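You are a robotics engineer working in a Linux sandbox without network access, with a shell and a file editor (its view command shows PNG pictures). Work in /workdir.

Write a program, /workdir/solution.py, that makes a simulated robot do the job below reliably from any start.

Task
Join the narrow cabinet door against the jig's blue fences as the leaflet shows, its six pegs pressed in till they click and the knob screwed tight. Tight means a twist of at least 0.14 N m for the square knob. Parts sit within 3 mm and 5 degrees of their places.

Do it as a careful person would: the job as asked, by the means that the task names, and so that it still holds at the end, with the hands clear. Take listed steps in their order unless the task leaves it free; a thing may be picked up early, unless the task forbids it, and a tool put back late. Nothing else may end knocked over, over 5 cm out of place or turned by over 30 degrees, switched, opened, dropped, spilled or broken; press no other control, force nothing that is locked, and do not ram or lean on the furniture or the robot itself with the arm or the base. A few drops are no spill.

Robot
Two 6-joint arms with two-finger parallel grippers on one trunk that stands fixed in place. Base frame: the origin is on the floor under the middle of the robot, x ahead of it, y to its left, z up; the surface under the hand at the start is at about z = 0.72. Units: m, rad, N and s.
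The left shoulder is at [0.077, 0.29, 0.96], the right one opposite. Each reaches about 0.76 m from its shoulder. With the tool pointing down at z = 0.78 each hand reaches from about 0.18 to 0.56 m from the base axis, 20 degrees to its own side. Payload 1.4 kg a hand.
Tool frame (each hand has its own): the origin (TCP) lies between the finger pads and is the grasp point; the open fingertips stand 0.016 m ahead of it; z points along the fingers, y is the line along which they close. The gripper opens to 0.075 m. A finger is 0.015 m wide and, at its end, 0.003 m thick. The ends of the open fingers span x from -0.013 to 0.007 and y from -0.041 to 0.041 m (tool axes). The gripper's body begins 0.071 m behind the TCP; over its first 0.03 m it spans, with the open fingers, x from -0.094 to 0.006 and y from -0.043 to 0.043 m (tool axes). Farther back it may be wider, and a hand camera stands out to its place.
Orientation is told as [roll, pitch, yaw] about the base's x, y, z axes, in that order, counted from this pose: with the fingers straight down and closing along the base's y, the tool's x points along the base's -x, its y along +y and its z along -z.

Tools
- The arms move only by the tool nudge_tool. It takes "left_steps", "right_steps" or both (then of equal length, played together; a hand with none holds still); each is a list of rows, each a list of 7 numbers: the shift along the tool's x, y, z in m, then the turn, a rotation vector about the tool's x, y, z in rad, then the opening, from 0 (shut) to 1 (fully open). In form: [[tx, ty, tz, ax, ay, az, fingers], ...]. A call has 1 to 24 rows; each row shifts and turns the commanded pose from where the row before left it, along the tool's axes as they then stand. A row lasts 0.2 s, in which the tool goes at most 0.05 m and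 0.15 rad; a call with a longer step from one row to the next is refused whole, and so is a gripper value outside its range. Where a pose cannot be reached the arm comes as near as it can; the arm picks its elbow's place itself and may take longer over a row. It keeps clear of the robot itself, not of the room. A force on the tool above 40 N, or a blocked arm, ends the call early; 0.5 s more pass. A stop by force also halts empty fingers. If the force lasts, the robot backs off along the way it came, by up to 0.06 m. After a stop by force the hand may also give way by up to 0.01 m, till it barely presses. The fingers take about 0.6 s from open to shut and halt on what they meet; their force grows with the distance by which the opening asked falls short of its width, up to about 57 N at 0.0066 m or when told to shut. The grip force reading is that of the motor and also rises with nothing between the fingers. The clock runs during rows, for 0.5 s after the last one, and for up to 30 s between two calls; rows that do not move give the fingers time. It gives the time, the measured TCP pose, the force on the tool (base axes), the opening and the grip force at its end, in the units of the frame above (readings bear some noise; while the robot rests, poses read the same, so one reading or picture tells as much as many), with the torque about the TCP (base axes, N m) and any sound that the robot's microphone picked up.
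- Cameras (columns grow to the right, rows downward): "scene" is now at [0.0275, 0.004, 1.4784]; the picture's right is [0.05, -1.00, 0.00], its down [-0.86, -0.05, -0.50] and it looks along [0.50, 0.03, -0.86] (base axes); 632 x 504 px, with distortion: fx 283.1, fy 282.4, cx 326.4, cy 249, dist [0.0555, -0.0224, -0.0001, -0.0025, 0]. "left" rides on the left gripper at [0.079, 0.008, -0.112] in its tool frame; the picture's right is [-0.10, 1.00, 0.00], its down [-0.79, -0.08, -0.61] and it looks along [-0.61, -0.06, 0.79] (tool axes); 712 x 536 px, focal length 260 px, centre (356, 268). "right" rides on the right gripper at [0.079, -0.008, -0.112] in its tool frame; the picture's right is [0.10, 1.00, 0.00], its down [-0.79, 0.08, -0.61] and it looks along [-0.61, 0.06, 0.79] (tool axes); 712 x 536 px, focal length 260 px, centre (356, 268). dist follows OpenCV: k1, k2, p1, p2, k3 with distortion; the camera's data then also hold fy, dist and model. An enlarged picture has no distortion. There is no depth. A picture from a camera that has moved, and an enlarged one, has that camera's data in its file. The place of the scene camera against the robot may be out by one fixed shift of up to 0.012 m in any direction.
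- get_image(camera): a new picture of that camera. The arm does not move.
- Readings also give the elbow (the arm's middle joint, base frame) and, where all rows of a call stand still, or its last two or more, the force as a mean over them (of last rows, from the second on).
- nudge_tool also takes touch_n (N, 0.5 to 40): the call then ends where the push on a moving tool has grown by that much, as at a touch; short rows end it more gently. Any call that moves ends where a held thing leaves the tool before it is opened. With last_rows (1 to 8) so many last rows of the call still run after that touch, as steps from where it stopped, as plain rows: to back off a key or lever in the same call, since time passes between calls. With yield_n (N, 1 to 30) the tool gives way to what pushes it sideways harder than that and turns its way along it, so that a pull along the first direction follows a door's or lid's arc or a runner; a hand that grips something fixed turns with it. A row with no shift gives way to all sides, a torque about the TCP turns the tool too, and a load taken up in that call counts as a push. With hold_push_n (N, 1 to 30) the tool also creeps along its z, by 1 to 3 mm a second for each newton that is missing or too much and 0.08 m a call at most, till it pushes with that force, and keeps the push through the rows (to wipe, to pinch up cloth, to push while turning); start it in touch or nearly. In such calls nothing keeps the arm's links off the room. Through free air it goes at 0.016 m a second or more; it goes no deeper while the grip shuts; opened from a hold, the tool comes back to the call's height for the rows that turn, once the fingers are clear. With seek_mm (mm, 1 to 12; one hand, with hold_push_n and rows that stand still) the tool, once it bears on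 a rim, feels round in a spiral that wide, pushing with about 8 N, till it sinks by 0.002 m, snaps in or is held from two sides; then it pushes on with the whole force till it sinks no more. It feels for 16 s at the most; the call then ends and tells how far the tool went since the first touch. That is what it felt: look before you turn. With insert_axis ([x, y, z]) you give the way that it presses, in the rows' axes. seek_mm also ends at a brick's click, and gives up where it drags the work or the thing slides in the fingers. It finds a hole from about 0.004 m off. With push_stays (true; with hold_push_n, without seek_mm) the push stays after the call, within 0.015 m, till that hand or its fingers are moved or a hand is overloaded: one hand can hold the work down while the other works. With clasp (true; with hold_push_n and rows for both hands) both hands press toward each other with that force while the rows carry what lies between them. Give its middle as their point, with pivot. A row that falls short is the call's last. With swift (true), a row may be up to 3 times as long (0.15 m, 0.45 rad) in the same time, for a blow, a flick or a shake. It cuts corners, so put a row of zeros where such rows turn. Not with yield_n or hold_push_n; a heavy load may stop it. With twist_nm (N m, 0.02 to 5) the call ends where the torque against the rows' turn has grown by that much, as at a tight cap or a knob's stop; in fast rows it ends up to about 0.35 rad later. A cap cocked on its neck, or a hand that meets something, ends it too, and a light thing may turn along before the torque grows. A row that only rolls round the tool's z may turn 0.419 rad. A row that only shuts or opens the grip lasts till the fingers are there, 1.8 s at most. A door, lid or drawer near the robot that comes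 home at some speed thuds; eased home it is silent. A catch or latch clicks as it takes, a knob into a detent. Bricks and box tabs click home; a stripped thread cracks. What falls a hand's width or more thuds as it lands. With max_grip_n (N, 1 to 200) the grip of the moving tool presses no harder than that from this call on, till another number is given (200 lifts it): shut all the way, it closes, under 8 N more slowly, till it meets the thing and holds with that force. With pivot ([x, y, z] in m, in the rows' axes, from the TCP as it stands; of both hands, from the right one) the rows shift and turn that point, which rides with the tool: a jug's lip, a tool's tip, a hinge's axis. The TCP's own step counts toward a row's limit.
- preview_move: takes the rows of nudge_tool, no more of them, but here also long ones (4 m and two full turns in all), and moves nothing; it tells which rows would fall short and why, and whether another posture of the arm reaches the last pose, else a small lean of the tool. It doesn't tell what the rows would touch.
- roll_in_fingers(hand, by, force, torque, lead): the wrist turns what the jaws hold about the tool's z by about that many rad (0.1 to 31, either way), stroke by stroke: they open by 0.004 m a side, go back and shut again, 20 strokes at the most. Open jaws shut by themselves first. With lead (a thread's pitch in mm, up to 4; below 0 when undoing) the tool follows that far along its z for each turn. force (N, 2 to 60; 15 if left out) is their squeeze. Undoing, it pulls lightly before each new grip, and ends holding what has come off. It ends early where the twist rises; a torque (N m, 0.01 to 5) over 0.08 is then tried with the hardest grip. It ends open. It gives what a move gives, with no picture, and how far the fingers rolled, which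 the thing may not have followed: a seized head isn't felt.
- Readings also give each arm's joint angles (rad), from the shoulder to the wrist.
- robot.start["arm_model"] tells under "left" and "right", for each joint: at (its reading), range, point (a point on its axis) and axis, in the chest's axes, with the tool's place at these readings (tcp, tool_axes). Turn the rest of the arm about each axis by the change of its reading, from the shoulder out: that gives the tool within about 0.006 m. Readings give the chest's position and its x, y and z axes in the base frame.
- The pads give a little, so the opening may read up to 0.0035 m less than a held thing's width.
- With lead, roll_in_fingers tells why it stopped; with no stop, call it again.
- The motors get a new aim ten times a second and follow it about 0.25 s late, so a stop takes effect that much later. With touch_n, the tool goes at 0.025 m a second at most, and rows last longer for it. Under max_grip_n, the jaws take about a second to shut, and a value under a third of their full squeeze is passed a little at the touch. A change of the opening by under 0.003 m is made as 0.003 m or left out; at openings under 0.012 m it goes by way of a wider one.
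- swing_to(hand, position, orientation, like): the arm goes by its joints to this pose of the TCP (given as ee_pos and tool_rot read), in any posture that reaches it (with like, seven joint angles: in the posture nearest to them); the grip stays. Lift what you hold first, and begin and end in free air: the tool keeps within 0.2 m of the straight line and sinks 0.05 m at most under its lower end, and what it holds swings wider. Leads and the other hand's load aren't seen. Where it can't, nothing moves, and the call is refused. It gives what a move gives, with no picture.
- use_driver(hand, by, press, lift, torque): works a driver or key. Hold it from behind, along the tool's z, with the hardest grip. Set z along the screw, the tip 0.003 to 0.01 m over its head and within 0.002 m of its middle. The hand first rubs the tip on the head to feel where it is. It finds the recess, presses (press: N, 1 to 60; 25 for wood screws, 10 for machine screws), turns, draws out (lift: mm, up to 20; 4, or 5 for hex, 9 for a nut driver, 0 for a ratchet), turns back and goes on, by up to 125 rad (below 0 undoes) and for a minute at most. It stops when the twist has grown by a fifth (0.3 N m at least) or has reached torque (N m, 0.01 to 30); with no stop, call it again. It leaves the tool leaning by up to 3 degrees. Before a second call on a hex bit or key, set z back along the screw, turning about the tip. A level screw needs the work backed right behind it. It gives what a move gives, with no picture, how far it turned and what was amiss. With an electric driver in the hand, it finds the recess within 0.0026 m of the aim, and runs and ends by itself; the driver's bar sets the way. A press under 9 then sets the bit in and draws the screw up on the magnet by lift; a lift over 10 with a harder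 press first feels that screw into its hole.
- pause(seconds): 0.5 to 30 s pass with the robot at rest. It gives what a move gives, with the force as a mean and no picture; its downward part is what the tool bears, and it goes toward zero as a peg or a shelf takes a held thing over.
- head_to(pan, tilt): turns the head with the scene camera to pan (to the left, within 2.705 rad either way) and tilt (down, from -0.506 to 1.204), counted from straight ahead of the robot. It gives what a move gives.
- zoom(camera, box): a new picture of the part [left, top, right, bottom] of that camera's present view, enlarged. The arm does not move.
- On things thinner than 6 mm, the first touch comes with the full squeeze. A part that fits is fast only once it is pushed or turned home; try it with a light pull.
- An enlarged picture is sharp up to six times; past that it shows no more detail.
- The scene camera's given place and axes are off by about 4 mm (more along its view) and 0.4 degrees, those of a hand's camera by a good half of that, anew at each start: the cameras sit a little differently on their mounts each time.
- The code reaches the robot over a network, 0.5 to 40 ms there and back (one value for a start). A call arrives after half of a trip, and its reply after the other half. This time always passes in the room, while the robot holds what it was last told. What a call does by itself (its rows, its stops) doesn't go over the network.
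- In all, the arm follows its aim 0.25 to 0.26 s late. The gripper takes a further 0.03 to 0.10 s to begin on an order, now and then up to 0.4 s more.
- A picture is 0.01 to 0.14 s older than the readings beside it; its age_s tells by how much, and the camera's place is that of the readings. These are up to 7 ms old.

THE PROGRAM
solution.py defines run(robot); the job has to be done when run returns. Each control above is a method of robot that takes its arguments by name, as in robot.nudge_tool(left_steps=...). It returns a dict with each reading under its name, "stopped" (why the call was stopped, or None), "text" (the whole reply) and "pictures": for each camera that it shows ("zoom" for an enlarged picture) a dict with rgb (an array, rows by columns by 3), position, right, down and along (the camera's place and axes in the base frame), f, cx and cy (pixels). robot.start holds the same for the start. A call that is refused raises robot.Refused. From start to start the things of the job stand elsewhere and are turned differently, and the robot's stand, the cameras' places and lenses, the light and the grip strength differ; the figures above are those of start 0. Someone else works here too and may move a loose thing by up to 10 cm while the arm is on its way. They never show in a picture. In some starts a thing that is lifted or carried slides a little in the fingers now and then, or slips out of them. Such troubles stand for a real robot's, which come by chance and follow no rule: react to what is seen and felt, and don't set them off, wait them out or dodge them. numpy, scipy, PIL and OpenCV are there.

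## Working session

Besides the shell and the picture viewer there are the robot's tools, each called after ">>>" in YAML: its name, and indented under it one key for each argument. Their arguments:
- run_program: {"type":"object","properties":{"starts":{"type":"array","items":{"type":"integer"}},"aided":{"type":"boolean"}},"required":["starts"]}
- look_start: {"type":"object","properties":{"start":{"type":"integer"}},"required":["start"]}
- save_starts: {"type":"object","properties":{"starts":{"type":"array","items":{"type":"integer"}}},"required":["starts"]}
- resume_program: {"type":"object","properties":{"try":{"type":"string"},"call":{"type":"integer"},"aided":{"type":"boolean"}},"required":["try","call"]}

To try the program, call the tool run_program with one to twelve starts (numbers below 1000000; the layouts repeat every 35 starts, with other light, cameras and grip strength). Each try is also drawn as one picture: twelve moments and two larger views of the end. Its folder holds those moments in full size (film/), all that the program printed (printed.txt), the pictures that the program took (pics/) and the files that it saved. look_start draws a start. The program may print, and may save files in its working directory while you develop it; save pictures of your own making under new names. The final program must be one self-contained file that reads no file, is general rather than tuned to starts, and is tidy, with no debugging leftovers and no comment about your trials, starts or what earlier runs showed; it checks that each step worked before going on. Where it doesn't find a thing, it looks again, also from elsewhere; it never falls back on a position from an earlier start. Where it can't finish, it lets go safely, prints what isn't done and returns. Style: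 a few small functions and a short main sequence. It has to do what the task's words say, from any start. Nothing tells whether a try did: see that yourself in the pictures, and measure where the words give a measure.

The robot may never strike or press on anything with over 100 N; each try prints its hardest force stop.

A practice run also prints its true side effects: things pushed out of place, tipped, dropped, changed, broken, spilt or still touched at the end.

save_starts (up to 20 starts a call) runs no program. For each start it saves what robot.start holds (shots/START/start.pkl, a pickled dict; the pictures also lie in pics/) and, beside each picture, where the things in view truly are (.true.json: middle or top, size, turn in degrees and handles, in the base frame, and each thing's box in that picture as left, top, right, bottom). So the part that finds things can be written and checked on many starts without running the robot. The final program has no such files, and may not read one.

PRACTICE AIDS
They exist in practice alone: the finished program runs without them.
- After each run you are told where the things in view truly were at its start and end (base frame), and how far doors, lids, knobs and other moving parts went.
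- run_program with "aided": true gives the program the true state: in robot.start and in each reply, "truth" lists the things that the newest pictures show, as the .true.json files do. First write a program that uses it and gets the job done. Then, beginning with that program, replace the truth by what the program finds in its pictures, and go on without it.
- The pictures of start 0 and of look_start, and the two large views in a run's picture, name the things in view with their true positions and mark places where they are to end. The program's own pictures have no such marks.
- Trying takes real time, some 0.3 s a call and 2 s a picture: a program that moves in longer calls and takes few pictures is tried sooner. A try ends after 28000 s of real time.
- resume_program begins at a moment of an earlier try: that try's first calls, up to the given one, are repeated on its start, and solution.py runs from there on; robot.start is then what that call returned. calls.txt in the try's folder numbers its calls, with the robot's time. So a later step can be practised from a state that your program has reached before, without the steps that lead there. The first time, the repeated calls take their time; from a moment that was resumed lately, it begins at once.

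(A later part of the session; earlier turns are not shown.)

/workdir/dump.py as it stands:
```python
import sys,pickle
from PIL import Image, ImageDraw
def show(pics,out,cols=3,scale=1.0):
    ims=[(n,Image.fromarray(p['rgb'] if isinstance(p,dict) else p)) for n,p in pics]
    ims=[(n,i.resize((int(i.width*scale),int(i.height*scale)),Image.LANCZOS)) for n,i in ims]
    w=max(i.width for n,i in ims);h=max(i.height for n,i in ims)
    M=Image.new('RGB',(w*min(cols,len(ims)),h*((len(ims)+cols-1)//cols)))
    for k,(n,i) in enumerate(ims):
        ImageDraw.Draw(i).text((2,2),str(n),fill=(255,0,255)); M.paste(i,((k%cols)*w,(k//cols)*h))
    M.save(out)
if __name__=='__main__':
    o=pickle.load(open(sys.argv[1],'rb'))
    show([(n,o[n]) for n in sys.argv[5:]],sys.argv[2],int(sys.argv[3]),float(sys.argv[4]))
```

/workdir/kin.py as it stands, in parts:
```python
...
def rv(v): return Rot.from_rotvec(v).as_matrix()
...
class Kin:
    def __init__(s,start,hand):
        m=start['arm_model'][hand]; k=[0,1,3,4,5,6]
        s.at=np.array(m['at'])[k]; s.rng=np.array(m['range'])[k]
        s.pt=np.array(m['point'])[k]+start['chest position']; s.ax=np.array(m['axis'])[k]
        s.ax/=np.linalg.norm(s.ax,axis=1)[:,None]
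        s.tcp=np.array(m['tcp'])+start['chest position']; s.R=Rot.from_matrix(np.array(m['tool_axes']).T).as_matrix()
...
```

View /workdir/tmp/a.png

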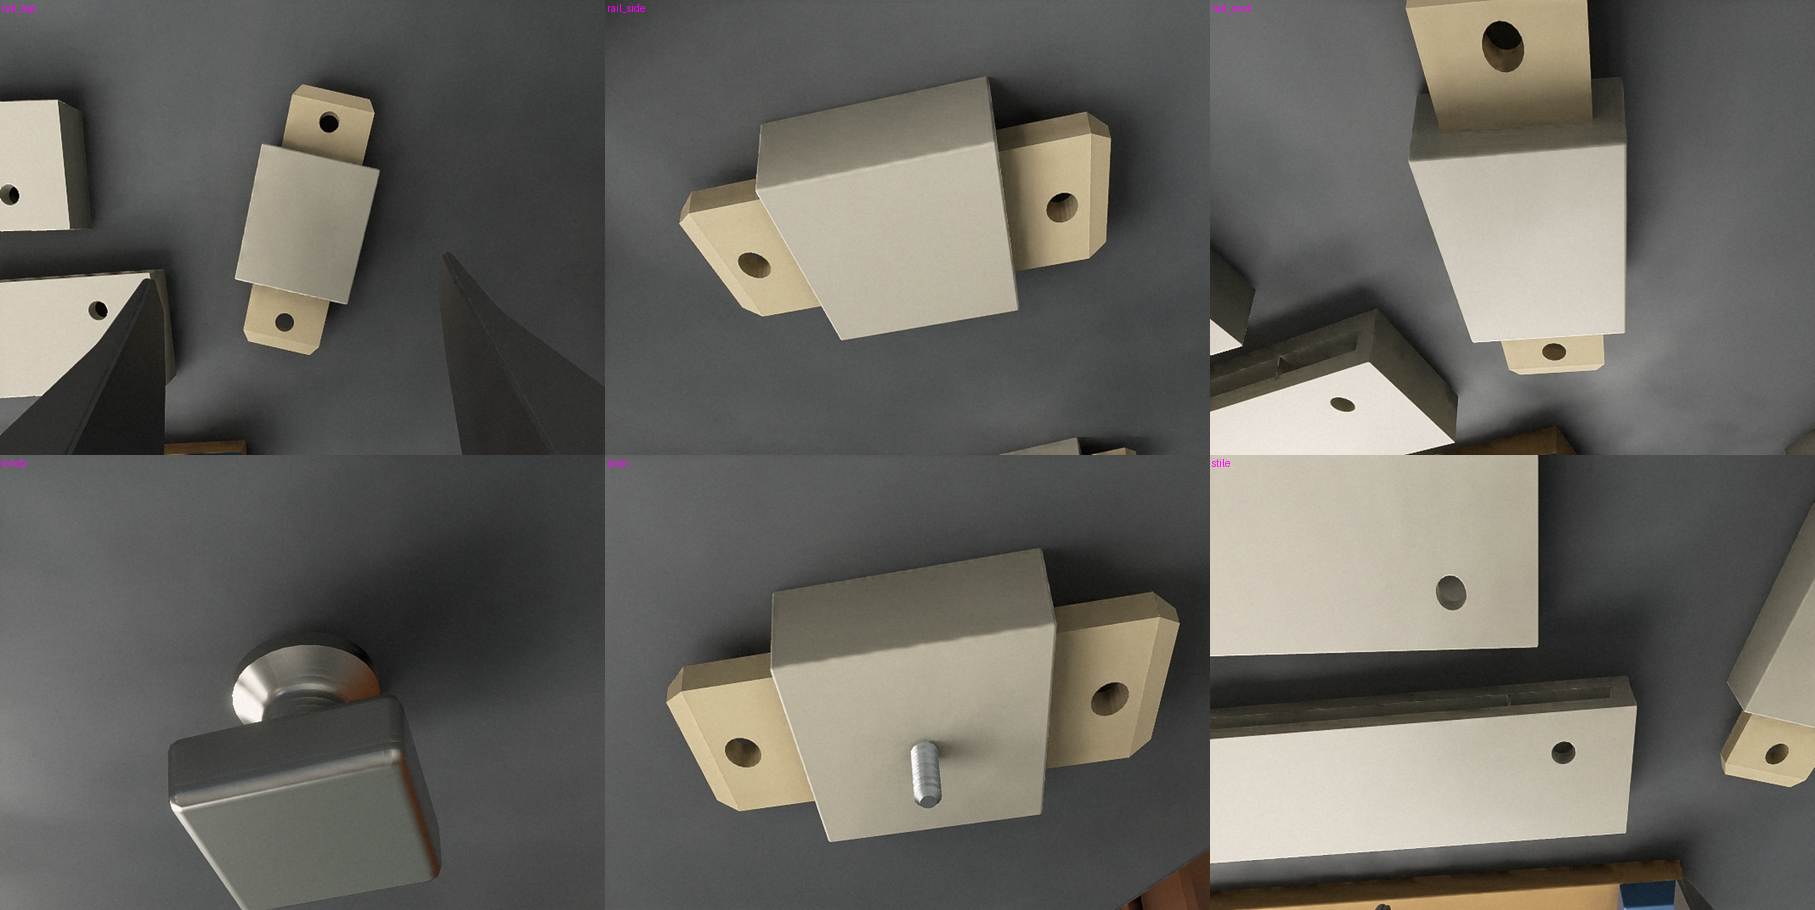

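View /workdir/tmp/b.png

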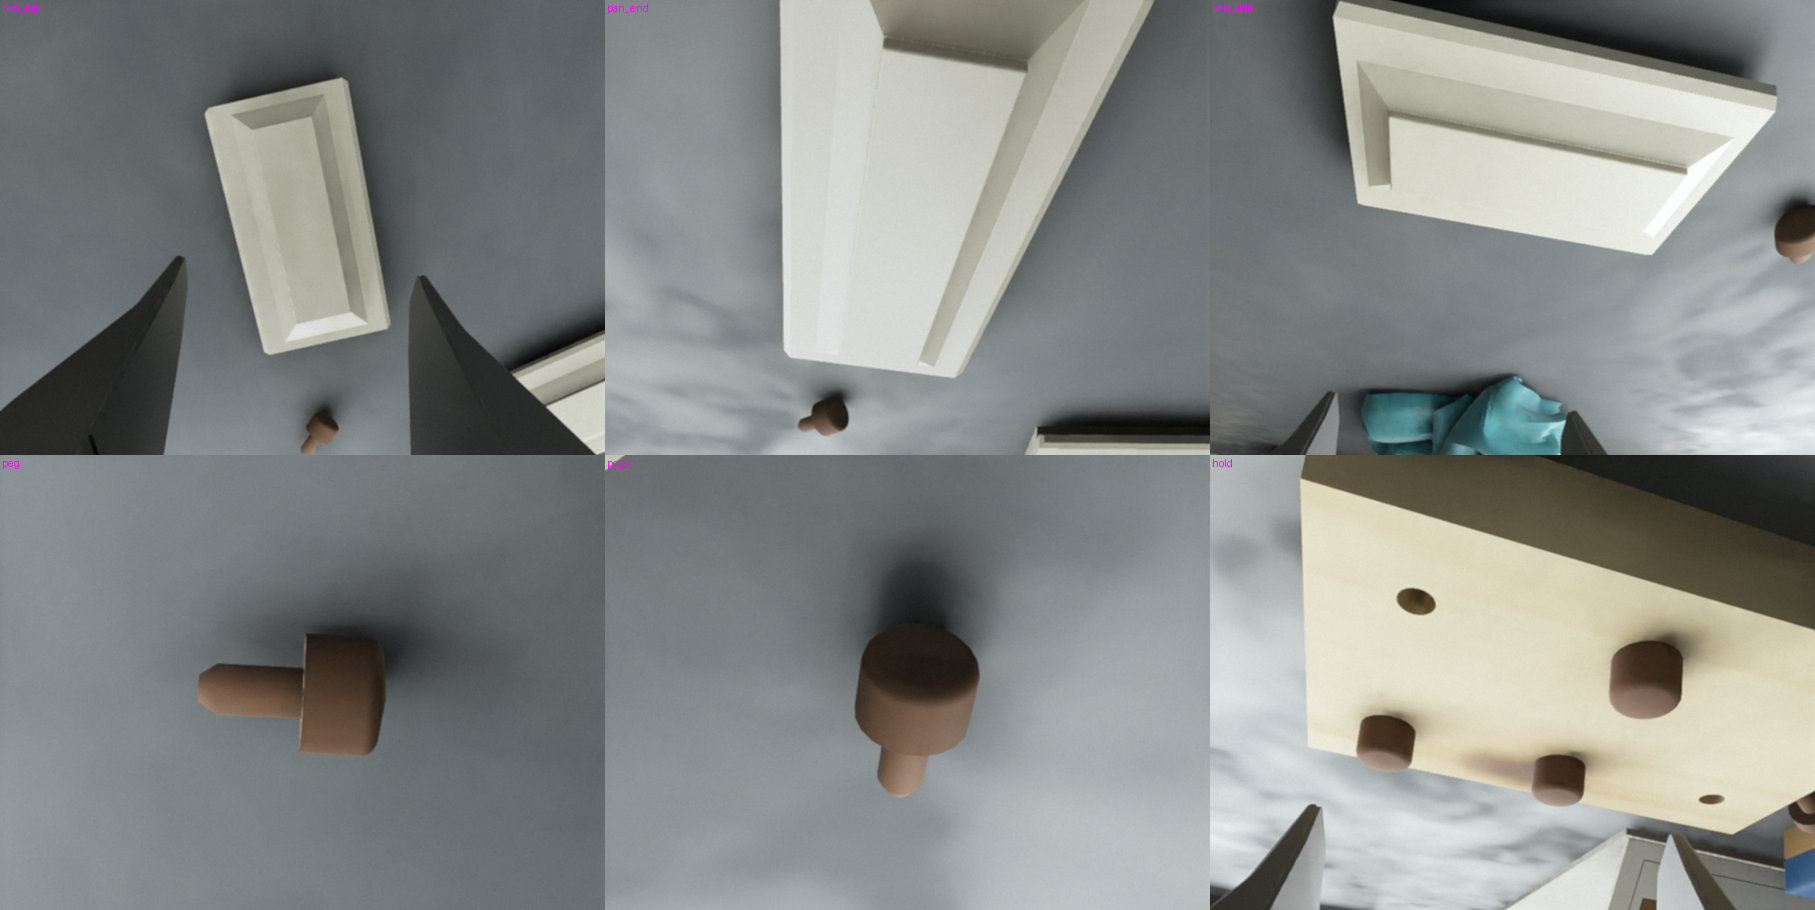

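View /workdir/tmp/c.png

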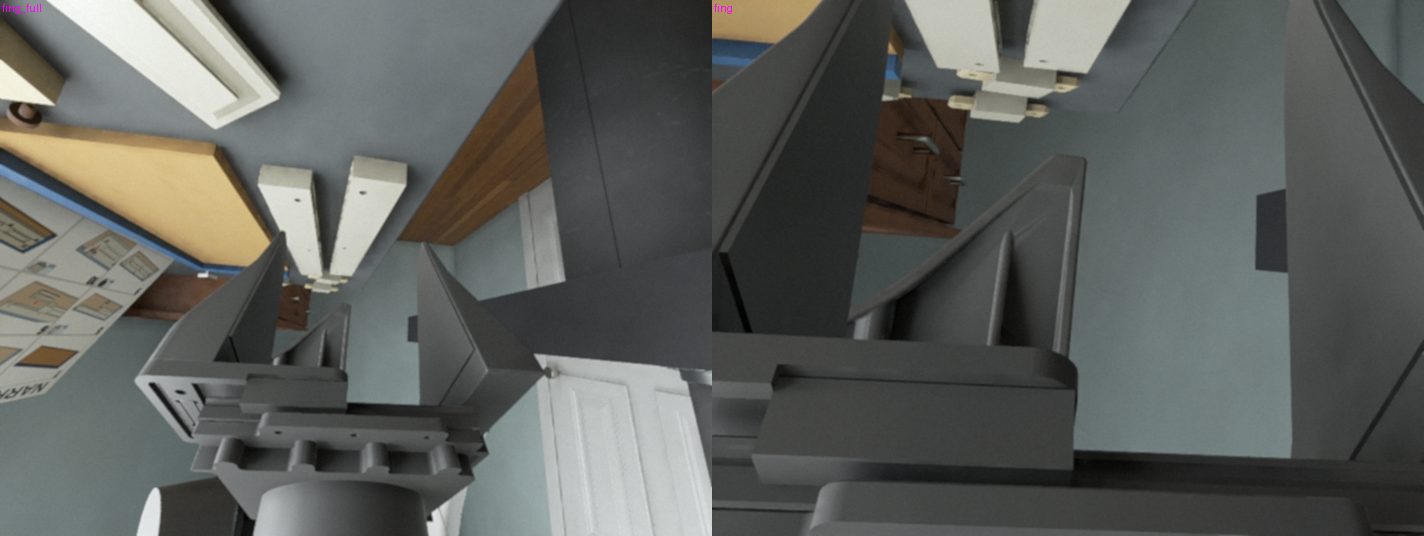

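```bash
cd /workdir
python3 - <<'EOF'
import pickle,numpy as np,cv2
o=pickle.load(open('runs/007_start0/out.pkl','rb'))
def ortho(ps,x0,x1,y0,y1,z,res):
    xs=np.arange(x1,x0,-res); ys=np.arange(y1,y0,-res)
    X,Y=np.meshgrid(xs,ys,indexing='ij'); P=np.stack([X,Y,X*0+z],-1)
    out=np.zeros(X.shape+(3,),np.uint8)
    for p in ps:
        d=P-p['position']; w=d@p['along']; u=p['cx']+p['f']*(d@p['right'])/w; v=p['cy']+p['f']*(d@p['down'])/w
        m=(u>0)&(v>0)&(u<631)&(v<503)
        im=cv2.remap(p['rgb'],u.astype('f4'),v.astype('f4'),cv2.INTER_CUBIC); out[m]=im[m]
    for x in np.arange(np.ceil(x0*100)/100,x1,0.01):
        r=int((x1-x)/res); cv2.line(out,(0,r),(15,r),(255,0,0)); cv2.putText(out,f"{x*1000:.0f}",(16,r+3),0,0.35,(255,0,0))
    for y in np.arange(np.ceil(y0*50)/50,y1,0.02):
        c=int((y1-y)/res); cv2.line(out,(c,0),(c,15),(255,0,0)); cv2.putText(out,f"{y*1000:.0f}",(c-10,26),0,0.35,(255,0,0))
    return out
im=ortho([o[k] for k in o if k.startswith('s_')],0.37,0.67,-0.1,0.33,0.739,0.00025)
cv2.imwrite('tmp/a.png',im[...,::-1])
EOF
```

```text
(no output)
```

View /workdir/tmp/a.png

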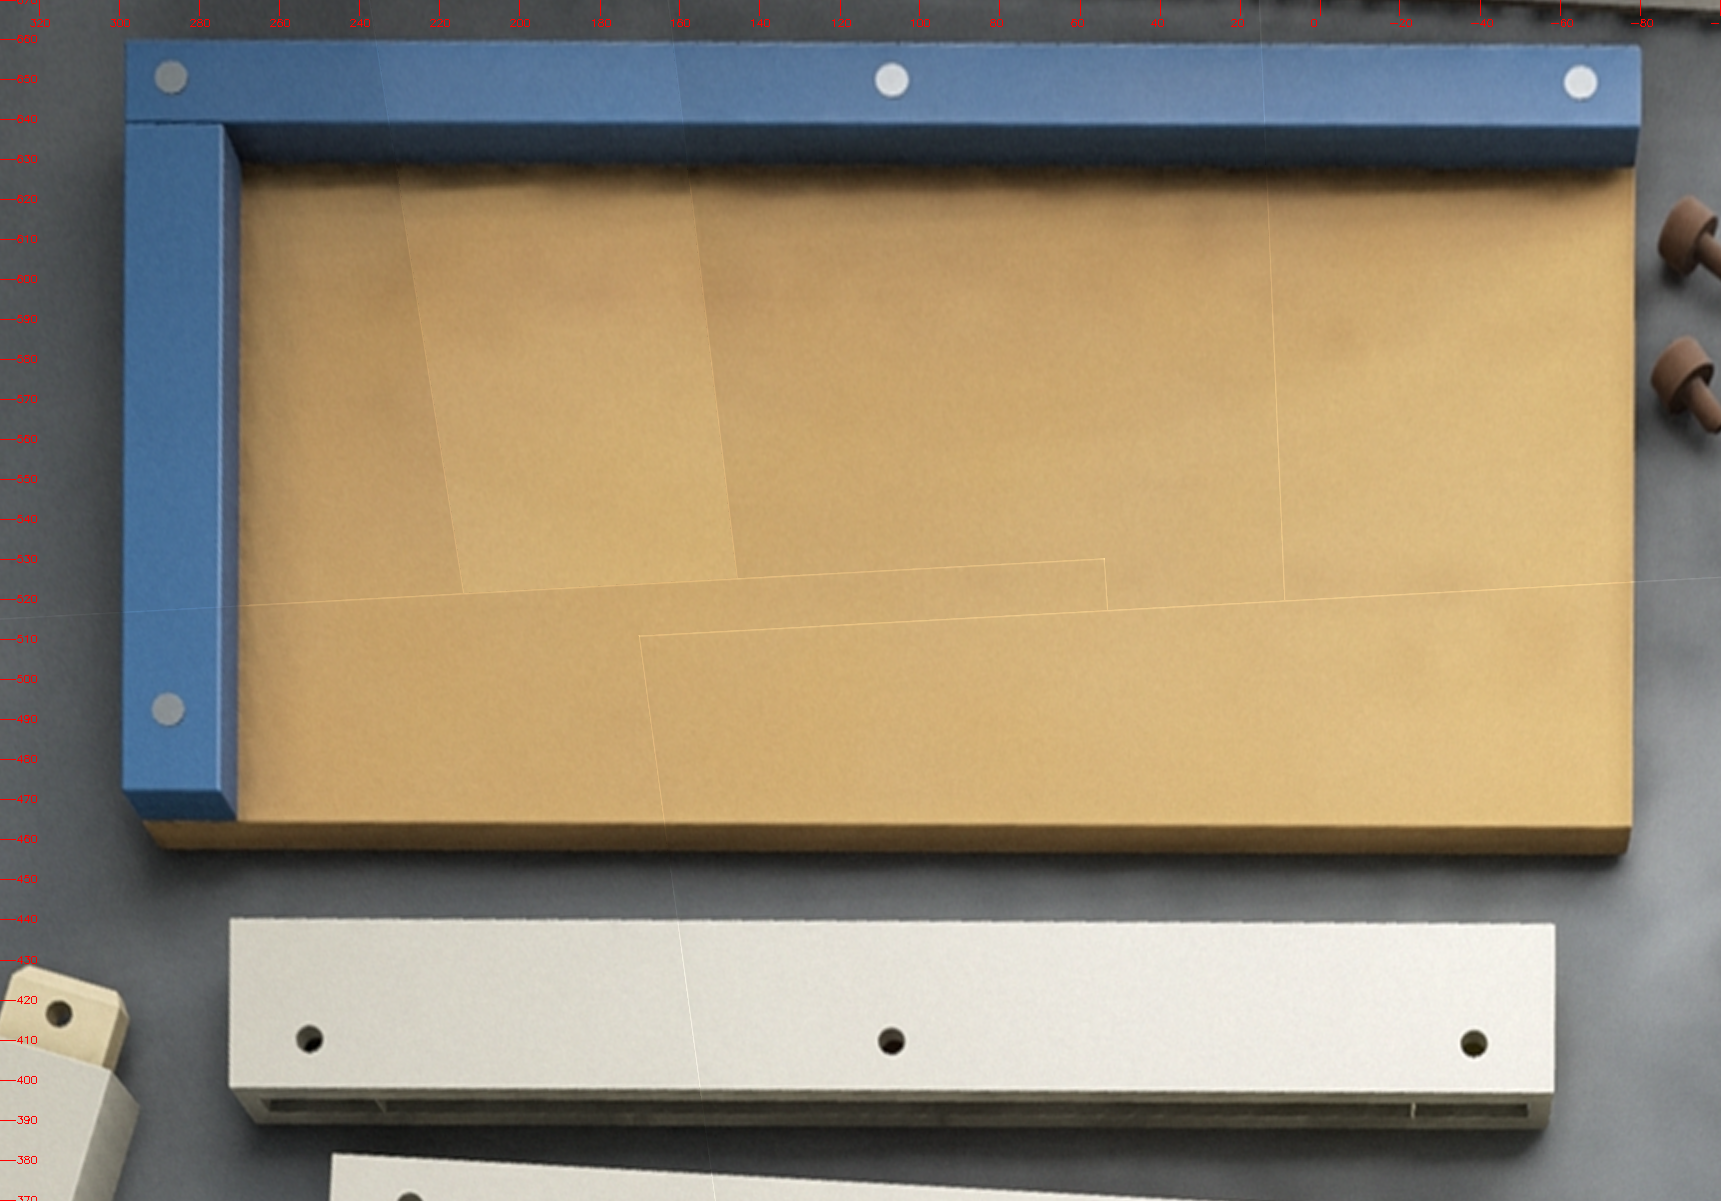

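```bash
cd /workdir; cat > dims.py <<'EOF'
import pickle,numpy as np,cv2,sys
from scipy.spatial import ConvexHull
from scipy.optimize import least_squares
from kin import *
np.set_printoptions(precision=2,suppress=True,linewidth=200)
def box(x0,x1,y0,y1,z0,z1): return np.array([[x,y,z] for x in(x0,x1) for y in(y0,y1) for z in(z0,z1)],float)
def ring(x,y,z,r,n=16): a=np.arange(n)*2*np.pi/n; return np.c_[x+r*np.cos(a),y+r*np.sin(a),np.full(n,z)]
def rect(a,b,z): return np.array([[a,b,z],[-a,b,z],[-a,-b,z],[a,-b,z]],float)
D=dict(bt=12,fh=12,jd=175,jw=350,fb=20,fl=24,sx=10,sy=12,s1=12,s2=168,s3=338,s4=155,sr=4,
 hx=12,hr=3.3,rb=23,tw=14,tt=4,tc=3,te=2,tl=45,rh=35,stud=2,
 pt=3.5,pc=2,pe=2,fa=47,fb2=20,fc=39,fd=11.5,fz=17.5,kh=10,kb=10,kz=1.5,hh=18)
def shapes(d):
    g=type('g',(),d); S={}
    top=g.bt+g.fh
    S['jig']=([box(-g.jd,g.fb,-g.jw,g.fl,0,g.bt),box(0,g.fb,-g.jw,g.fl,g.bt,top),box(-g.jd,0,0,g.fl,g.bt,top)],
        [ring(g.sx,y,top,g.sr) for y in(g.s1,-g.s2,-g.s3)]+[ring(-g.s4,g.sy,top,g.sr)])
    S['stile']=([box(-21,21,-165,165,0,19)],[ring(-21+g.hx,y,19,g.hr) for y in(-145,0,145)])
    ten=np.vstack([box(-g.tl+g.tc,g.tl-g.tc,-g.tw,g.tw,9.5-g.tt,9.5+g.tt),box(-g.tl,g.tl,-g.tw+g.tc,g.tw-g.tc,9.5-g.tt+g.te,9.5+g.tt-g.te)])
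    S['rail']=([box(-g.rb,g.rb,-20,20,0,19),ten],[ring(x,0,9.5+g.tt,g.hr) for x in(-g.rh,g.rh)])
    tg=np.vstack([box(-29+g.pc,29-g.pc,-52,52,9.5-g.pt,9.5+g.pt),box(-29,29,-52+g.pc,52-g.pc,9.5-g.pt+g.pe,9.5+g.pt-g.pe)])
    S['panel']=([tg,np.vstack([rect(g.fb2,g.fa,9.5+g.pt),rect(g.fd,g.fc,g.fz)]),box(-g.fd,g.fd,-g.fc,g.fc,g.fz,19)],[])
    S['knob']=([box(-15,15,-15,15,25-g.kh,25),np.vstack([ring(0,0,0,g.kb),ring(0,0,g.kz,g.kb)])],[])
    S['holder']=([box(-45,45,-66,66,0,g.hh)],[])
    return S
def verts(s): return np.vstack(s[0]+s[1])/1000
def topo(s,step):
    E=[];o=0;PL=[]
    for v in s[0]:
        h=ConvexHull(v);eq=h.equations;PL.append(eq*[1,1,1,0.001])
        for i,nb in enumerate(h.neighbors):
            for k,j in enumerate(nb):
                if j>i and eq[i,:3]@eq[j,:3]<0.9:
                    a,b=np.delete(h.simplices[i],k);E.append((a+o,b+o))
        o+=len(v)
    for v in s[1]:
        E+=[(o+i,o+(i+1)%len(v)) for i in range(len(v))];o+=len(v)
    V=verts(s);A=[];B=[];T=[]
    for a,b in E:
        n=max(1,int(np.linalg.norm(V[a]-V[b])/step));A+=[a]*n;B+=[b]*n;T+=list((np.arange(n)+.5)/n)
    return np.array(A),np.array(B),np.array(T)[:,None],PL
def blocked(P,c,pl):
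    f0=P@pl[:,:3].T+pl[:,3]+2e-4;f1=pl[:,:3]@c+pl[:,3]+2e-4;df=f1-f0;t=-f0/np.where(np.abs(df)<1e-12,1e-12,df)
    return np.maximum(np.where(df<0,t,0).max(1),0)<np.minimum(np.where(df>=0,t,1).min(1),1)
def cam(p,x):
    R=np.c_[p['right'],p['down'],p['along']];R=Rot.from_matrix(R).as_matrix()
    piv=p['position']+p['along']*p['dist0']; Q=rv(x[3:])
    return Q@R,piv+Q@(p['position']-piv)+x[:3]
def proj(p,Rc,c,P):
    q=(P-c)@Rc; return q[:,:2]/np.maximum(q[:,2:],1e-3)*p['f']+[p['cx'],p['cy']]
def place(pose,V): return V@rv([0,0,pose[2]]).T+[pose[0],pose[1],0.72]
def run(o,groups,things,free,iters):
    names=list(free); 
    x=np.r_[np.array([D[k] for k in names])/1000,np.array([t[1] for t in things]).ravel(),np.array([g[2] for g in groups]).ravel()];x0=x.copy()
    nd=len(names);nt=3*len(things)
    sig=np.r_[np.full(nd,0.003),np.array([t[2] for t in things]).ravel(),np.tile([.01]*3+[.05]*3,len(groups))]
    def unpack(x):
        d=dict(D);d.update(zip(names,x[:nd]*1000));return d,x[nd:nd+nt].reshape(-1,3),x[nd+nt:].reshape(-1,6)
    for rng in iters:
        d,poses,cams=unpack(x);S=shapes(d);TP={k:topo(s,0.0015 if k!='jig' else 0.003) for k,s in S.items()};obs=[];vis=[]
        for gi,g in enumerate(groups):
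            for n in g[0]:
                p=o[n];p['dist0']=0.8 if n.startswith('s_') else 0.13;Rc,c=cam(p,cams[gi]);H,W=p['rgb'].shape[:2]
                L=cv2.GaussianBlur(np.log(p['rgb'].astype('f4')+25),(0,0),max(0.8,rng/8));im=p['rgb'].copy()
                for ti in g[1]:
                    k=things[ti][0];A,B,T,PL=TP[k];V=verts(S[k]);P=V[A]*(1-T)+V[B]*T
                    cl=rv([0,0,-poses[ti][2]])@(c-[poses[ti][0],poses[ti][1],0.72])
                    ok=np.ones(len(P),bool)
                    for pl in PL: ok&=~blocked(P,cl,pl)
                    if k!='jig': ok&=P[:,2]>0.001
                    u=proj(p,Rc,c,place(poses[ti],P));t=proj(p,Rc,c,place(poses[ti],P+(V[B]-V[A])*0.01))-u;t/=np.linalg.norm(t,axis=1)[:,None]+1e-12;nn=t[:,::-1]*[1,-1]
                    ok&=(u>5).all(1)&(u<[W-5,H-5]).all(1)
                    if not ok.any(): continue
                    s=np.arange(-rng-1,rng+2.);q=(u[:,None]+nn[:,None]*s[:,None]).astype('f4')
                    pr=sum(cv2.remap(L,(q+(t*j)[:,None]).astype('f4'),None,cv2.INTER_LINEAR,borderMode=cv2.BORDER_REPLICATE) for j in(-2,0,2))/3
                    G=np.linalg.norm(np.gradient(pr,axis=1),axis=2);pk=(G[:,1:-1]>G[:,:-2])&(G[:,1:-1]>=G[:,2:])
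                    sc=np.sqrt(G[:,1:-1])*pk*np.exp(-0.5*(s[1:-1]/rng*1.3)**2);j=sc.argmax(1)+1;r=np.arange(len(j));a,b,cc=G[r,j-1],G[r,j],G[r,j+1]
                    off=s[j]+0.5*(a-cc)/np.minimum(a-2*b+cc,-1e-9);ok&=(sc.max(1)>0)&(b>0.012/max(1,rng/8))
                    obs.append((gi,n,ti,A[ok],B[ok],T[ok],nn[ok],((u+nn*off[:,None])*nn).sum(1)[ok]))
                    for w in u[ok]: cv2.circle(im,(int(w[0]*16),int(w[1]*16)),12,(255,0,0),-1,cv2.LINE_AA,4)
                vis.append((n,im))
        def res(x):
            d,poses,cams=unpack(x);S=shapes(d);VV={k:verts(s) for k,s in S.items()};out=[(x-x0)/sig]
            for gi,n,ti,A,B,T,nn,m in obs:
                V=VV[things[ti][0]];Rc,c=cam(o[n],cams[gi]);out.append((proj(o[n],Rc,c,place(poses[ti],V[A]*(1-T)+V[B]*T))*nn).sum(1)-m)
            return np.concatenate(out)
        sol=least_squares(res,x,x_scale=sig,loss='cauchy',f_scale=max(0.7,rng/4),max_nfev=12);x=sol.x
    d,poses,cams=unpack(x);print('med',np.median(np.abs(sol.fun)),{k:round(float(d[k]),2) for k in names})
    for t,p in zip(things,poses):print(t[0],p[:2]*1000,np.degrees(p[2]).round(2))
    for g,c in zip(groups,cams):print(g[0][0],c[:3]*1000,np.degrees(c[3:]))
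    D.update(d);return poses,cams,vis
if __name__=='__main__':
    from dump import show
    o=pickle.load(open('runs/007_start0/out.pkl','rb'));r=np.radians;t=[0.0004,0.0004,0.005]
    things=[('jig',[0.622,0.275,0],[.01,.01,.02]),('stile',[0.411,0.11,0],t),('stile',[0.344,0.085,r(177)],t),('rail',[0.398,0.464,r(-9)],t),('rail',[0.378,0.33,r(-17)],t),('rail',[0.51,0.411,r(132)],t),
     ('panel',[0.399,-0.322,r(-69)],t),('panel',[0.452,-0.163,r(33)],t),('knob',[0.665,0.387,r(21)],t),('holder',[0.575,-0.18,0],t)]
    groups=[([k for k in o if k.startswith('s_')],range(10),[-0.008,0.003,0,0,0,0])]
    poses,cams,vis=run(o,groups,things,[],[16,10,6])
    things=[(a[0],p,a[2]) for a,p in zip(things,poses)];groups=[(groups[0][0],groups[0][1],cams[0])]
    poses,cams,vis=run(o,groups,things,D.keys(),[8,5,3,3])
    show(vis,'tmp/a.png',3,0.95)
    pickle.dump((D,poses,cams),open('tmp/dims0.pkl','wb'))
EOF
time python3 dims.py
```

```text
med 0.4559648081424683 {}
jig [624.11 274.91] -0.05
stile [411.21 109.68] -0.02
stile [344.77  85.17] 177.12
rail [397.95 464.08] -9.14
rail [378.21 329.72] -16.82
rail [508.97 409.98] 131.89
panel [ 398.8  -321.88] -69.07
panel [ 452.18 -162.64] 33.07
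knob [662.44 385.17] 22.54
holder [ 573.47 -179.42] -0.05
s_jl [-4.92  2.9  -3.67] [0.15 0.69 0.29]
med 0.19924278078176627 {'bt': 13.36, 'fh': 12.55, 'jd': 175.28, 'jw': 349.3, 'fb': 20.19, 'fl': 24.11, 'sx': 10.99, 'sy': 12.26, 's1': 12.81, 's2': 164.83, 's3': 334.33, 's4': 151.33, 'sr': 3.92, 'hx': 12.18, 'hr': 3.09, 'rb': 22.97, 'tw': 14.18, 'tt': 3.17, 'tc': 4.25, 'te': 2.28, 'tl': 45.32, 'rh': 34.93, 'stud': 2.0, 'pt': 0.84, 'pc': -0.22, 'pe': -0.99, 'fa': 47.94, 'fb2': 18.2, 'fc': 40.36, 'fd': 11.52, 'fz': 18.28, 'kh': 6.61, 'kb': 10.07, 'kz': 3.53, 'hh': 16.22}
jig [623.56 274.1 ] -0.09
stile [410.82 109.57] -0.08
stile [344.21  85.11] 177.04
rail [397.95 464.01] -8.99
rail [378.02 329.66] -16.71
rail [509.41 410.22] 131.92
panel [ 398.74 -321.53] -69.38
panel [ 452.3  -163.89] 33.08
knob [662.83 385.38] 21.37
holder [ 574.69 -180.28] -0.09
s_jl [-5.59  2.83 -3.75] [0.14 0.32 0.22]
real	0m33.801s
user	0m42.036s
sys	0m0.436s
```

View /workdir/tmp/a.png

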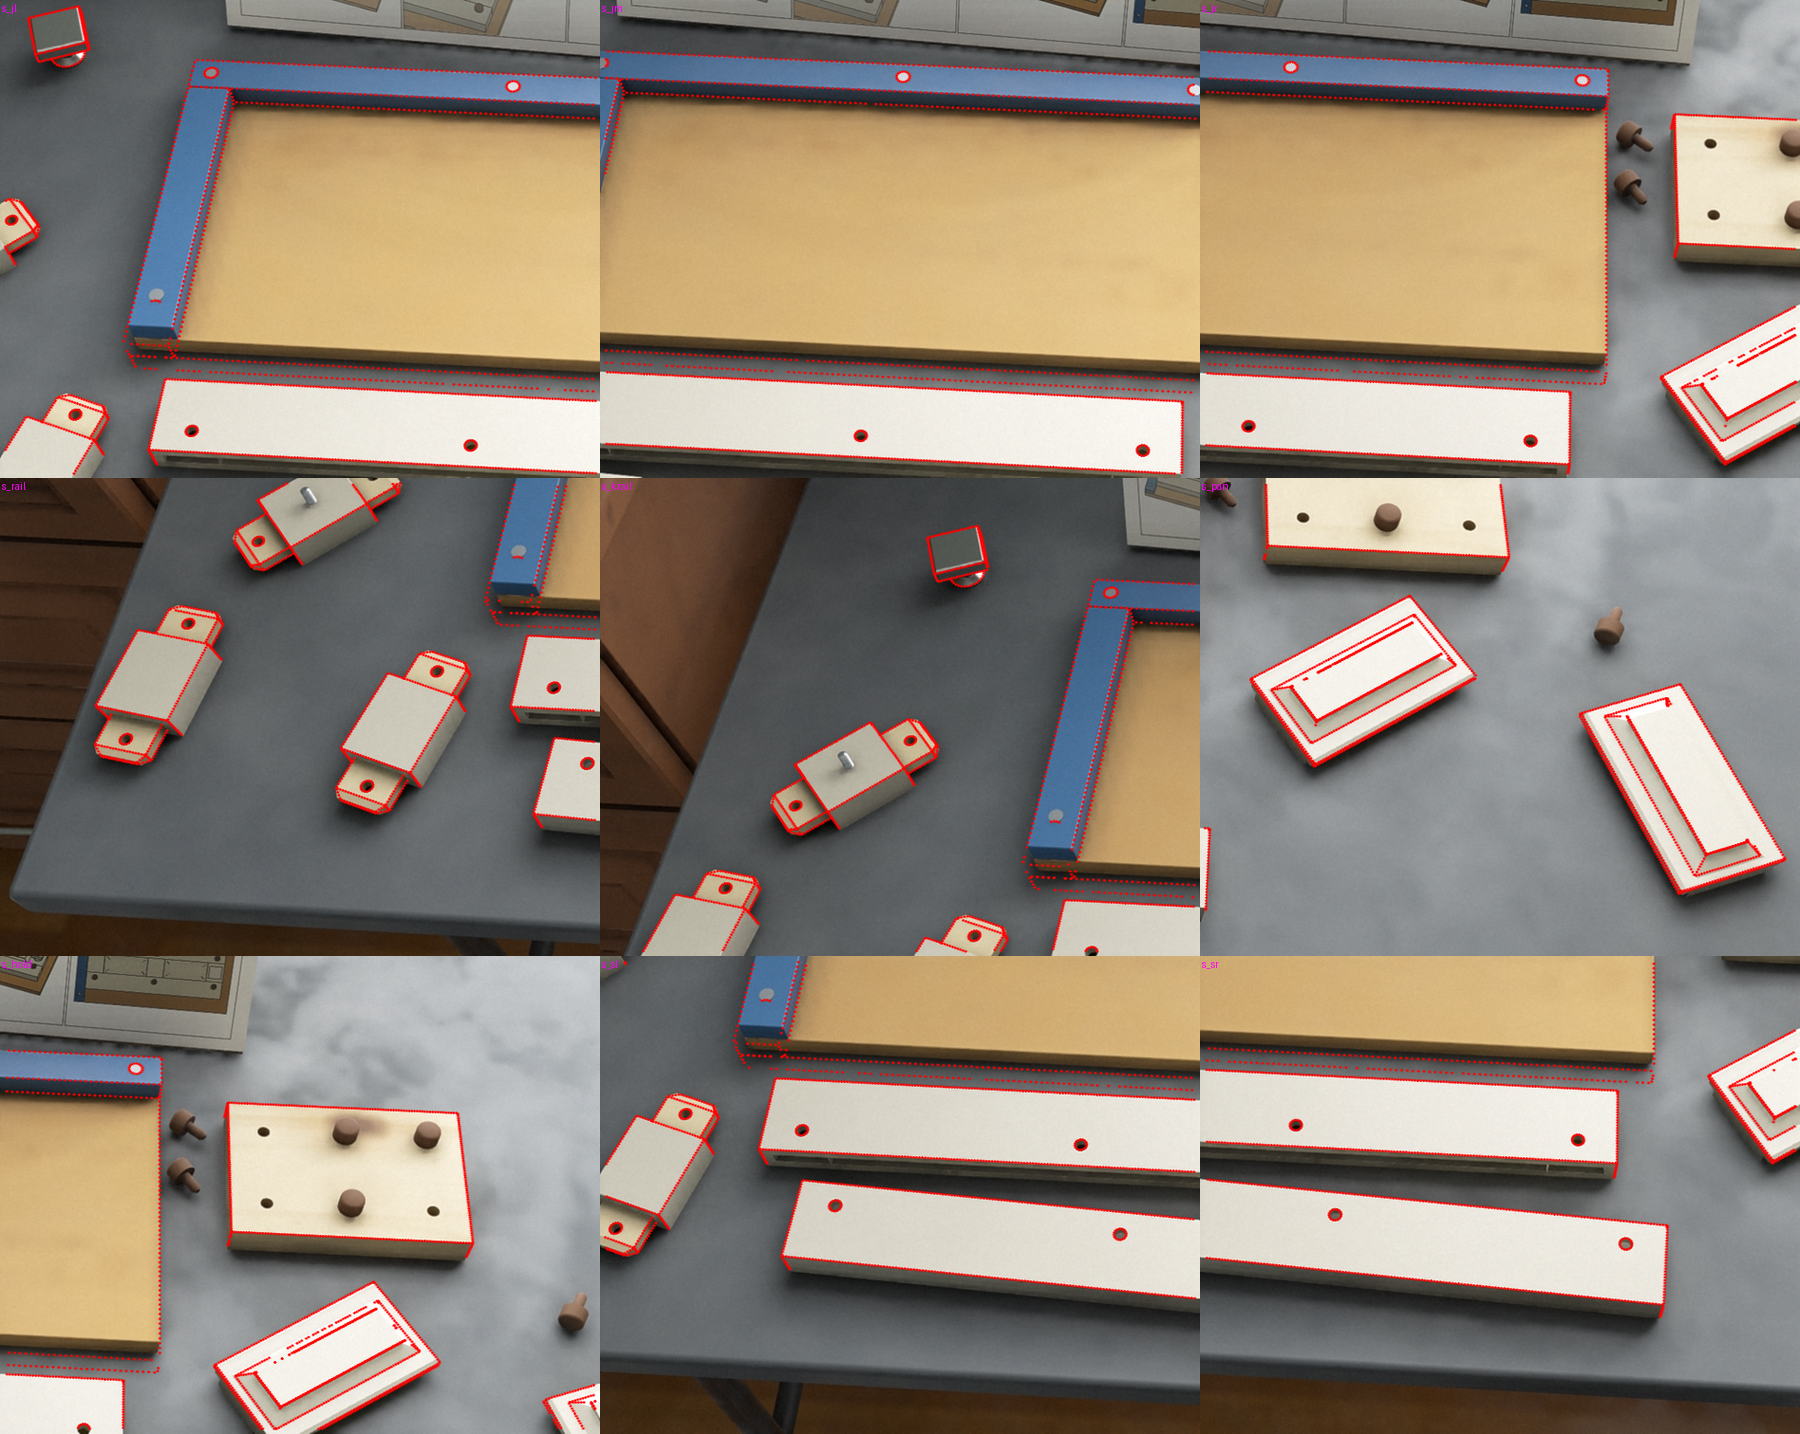

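```bash
cd /workdir; cat > dims2.py <<'EOF'
from dims import *
from dump import show
o=pickle.load(open('runs/007_start0/out.pkl','rb'));r=np.radians;t=[0.0004,0.0004,0.005]
_,poses,cams=pickle.load(open('tmp/dims0.pkl','rb'))
D.update(jd=163,s2=165,s3=335,s4=143,sx=11,pt=3,tt=3.5,tc=4,kh=8,kz=2,hr=3.2,fb2=18.5,fa=47.5,fc=40)
kinds='jig stile stile rail rail rail panel panel knob holder'.split()
things=[(k,p,t if k!='jig' else [.01,.01,.02]) for k,p in zip(kinds,poses)]
sc=([k for k in o if k.startswith('s_')],range(10),cams[0])
poses,cams,vis=run(o,[sc],things,'bt fh jd jw fb fl sx sy s1 s2 s3 s4 hx'.split(),[6,4,3])
things=[(k,p,t if k!='jig' else [.01,.01,.02]) for k,p in zip(kinds,poses)]
# hand views: start from clicked points (pixels in the 0.85 montage)
clicks={'rail_top':(4,[([-23,-20,19],[262,144]),([-23,20,19],[379,170]),([23,20,19],[347,304]),([23,-20,19],[235,278])]),
 'rail_side':(4,[([-23,-20,19],[996-605,142]),([-23,20,19],[1018-605,310]),([23,20,19],[842-605,340]),([23,-20,19],[757-605,190])]),
 'pan_top':(6,[([-29,-52,12],[348,78]),([29,-52,12],[204,109]),([29,52,12],[266,356]),([-29,52,12],[391,328])]),
 'pan_side':(6,[([-29,52,12],[1335-1210,16]),([-29,-52,12],[1777-1210,110]),([29,-52,12],[1651-1210,255]),([29,52,12],[1357-1210,204])]),
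}
groups=[]
for n,(ti,c) in clicks.items():
    p=o[n];p['dist0']=0.13;P=place(poses[ti],np.array([a for a,b in c])/1000);U=np.array([b for a,b in c])/0.85
    best=None
    for sh in range(4):
      for fl in(1,-1):
        s=least_squares(lambda x:np.r_[(proj(p,*cam(p,x),np.roll(P[::fl],sh,0))-U).ravel(),x/([.01]*3+[.05]*3)],np.zeros(6),x_scale=0.01)
        if best is None or s.cost<best.cost:best=s
    print(n,best.cost,best.x[:3]*1000,np.degrees(best.x[3:]));groups.append(([n],[ti],best.x))
poses,cams,vis=run(o,groups,things,'hr rb tw tt tc te tl rh pt pc pe fa fb2 fc fd fz'.split(),[12,8,6,4,3])
show(vis,'tmp/a.png',2,1)
EOF
time python3 dims2.py | grep -v '^stile\|^rail \|^panel\|^knob\|^holder'
```

```text
med 0.2215436935168782 {'bt': 11.72, 'fh': 12.65, 'jd': 164.6, 'jw': 350.02, 'fb': 20.21, 'fl': 24.17, 'sx': 10.99, 'sy': 13.0, 's1': 12.84, 's2': 165.17, 's3': 335.05, 's4': 144.27, 'hx': 12.17}
jig [625.   274.82] -0.05
s_jl [-5.3   2.9  -3.84] [0.13 0.29 0.25]
rail_top 0.7301687200685606 [ 2.4  -0.72  4.49] [-0.45  1.42  0.9 ]
rail_side 0.7332068421214185 [ 1.5   1.48 -2.62] [-0.92  2.03  1.3 ]
pan_top 1.4005980187286444 [ 0.54 -0.49 -3.57] [1.56 0.   2.95]
pan_side 24.584463166061862 [-3.28  3.4  -0.81] [-4.49  0.58  1.64]
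med 0.18420760967967453 {'hr': 3.4, 'rb': 23.07, 'tw': 14.05, 'tt': 3.25, 'tc': 3.61, 'te': 1.39, 'tl': 45.31, 'rh': 35.15, 'pt': 3.67, 'pc': 2.14, 'pe': 1.46, 'fa': 47.66, 'fb2': 18.92, 'fc': 39.51, 'fd': 11.61, 'fz': 19.03}
jig [625.   274.82] -0.05
rail_top [ 2.22 -1.16  2.44] [-0.05  1.38  1.  ]
rail_side [ 1.89  2.27 -3.67] [-0.98  2.08  1.28]
pan_top [ 1.42  1.08 -3.91] [0.57 0.53 2.82]
pan_side [-0.48 -2.49 -2.22] [-1.57  1.73  1.72]
real	0m11.950s
user	0m17.180s
sys	0m0.157s
```

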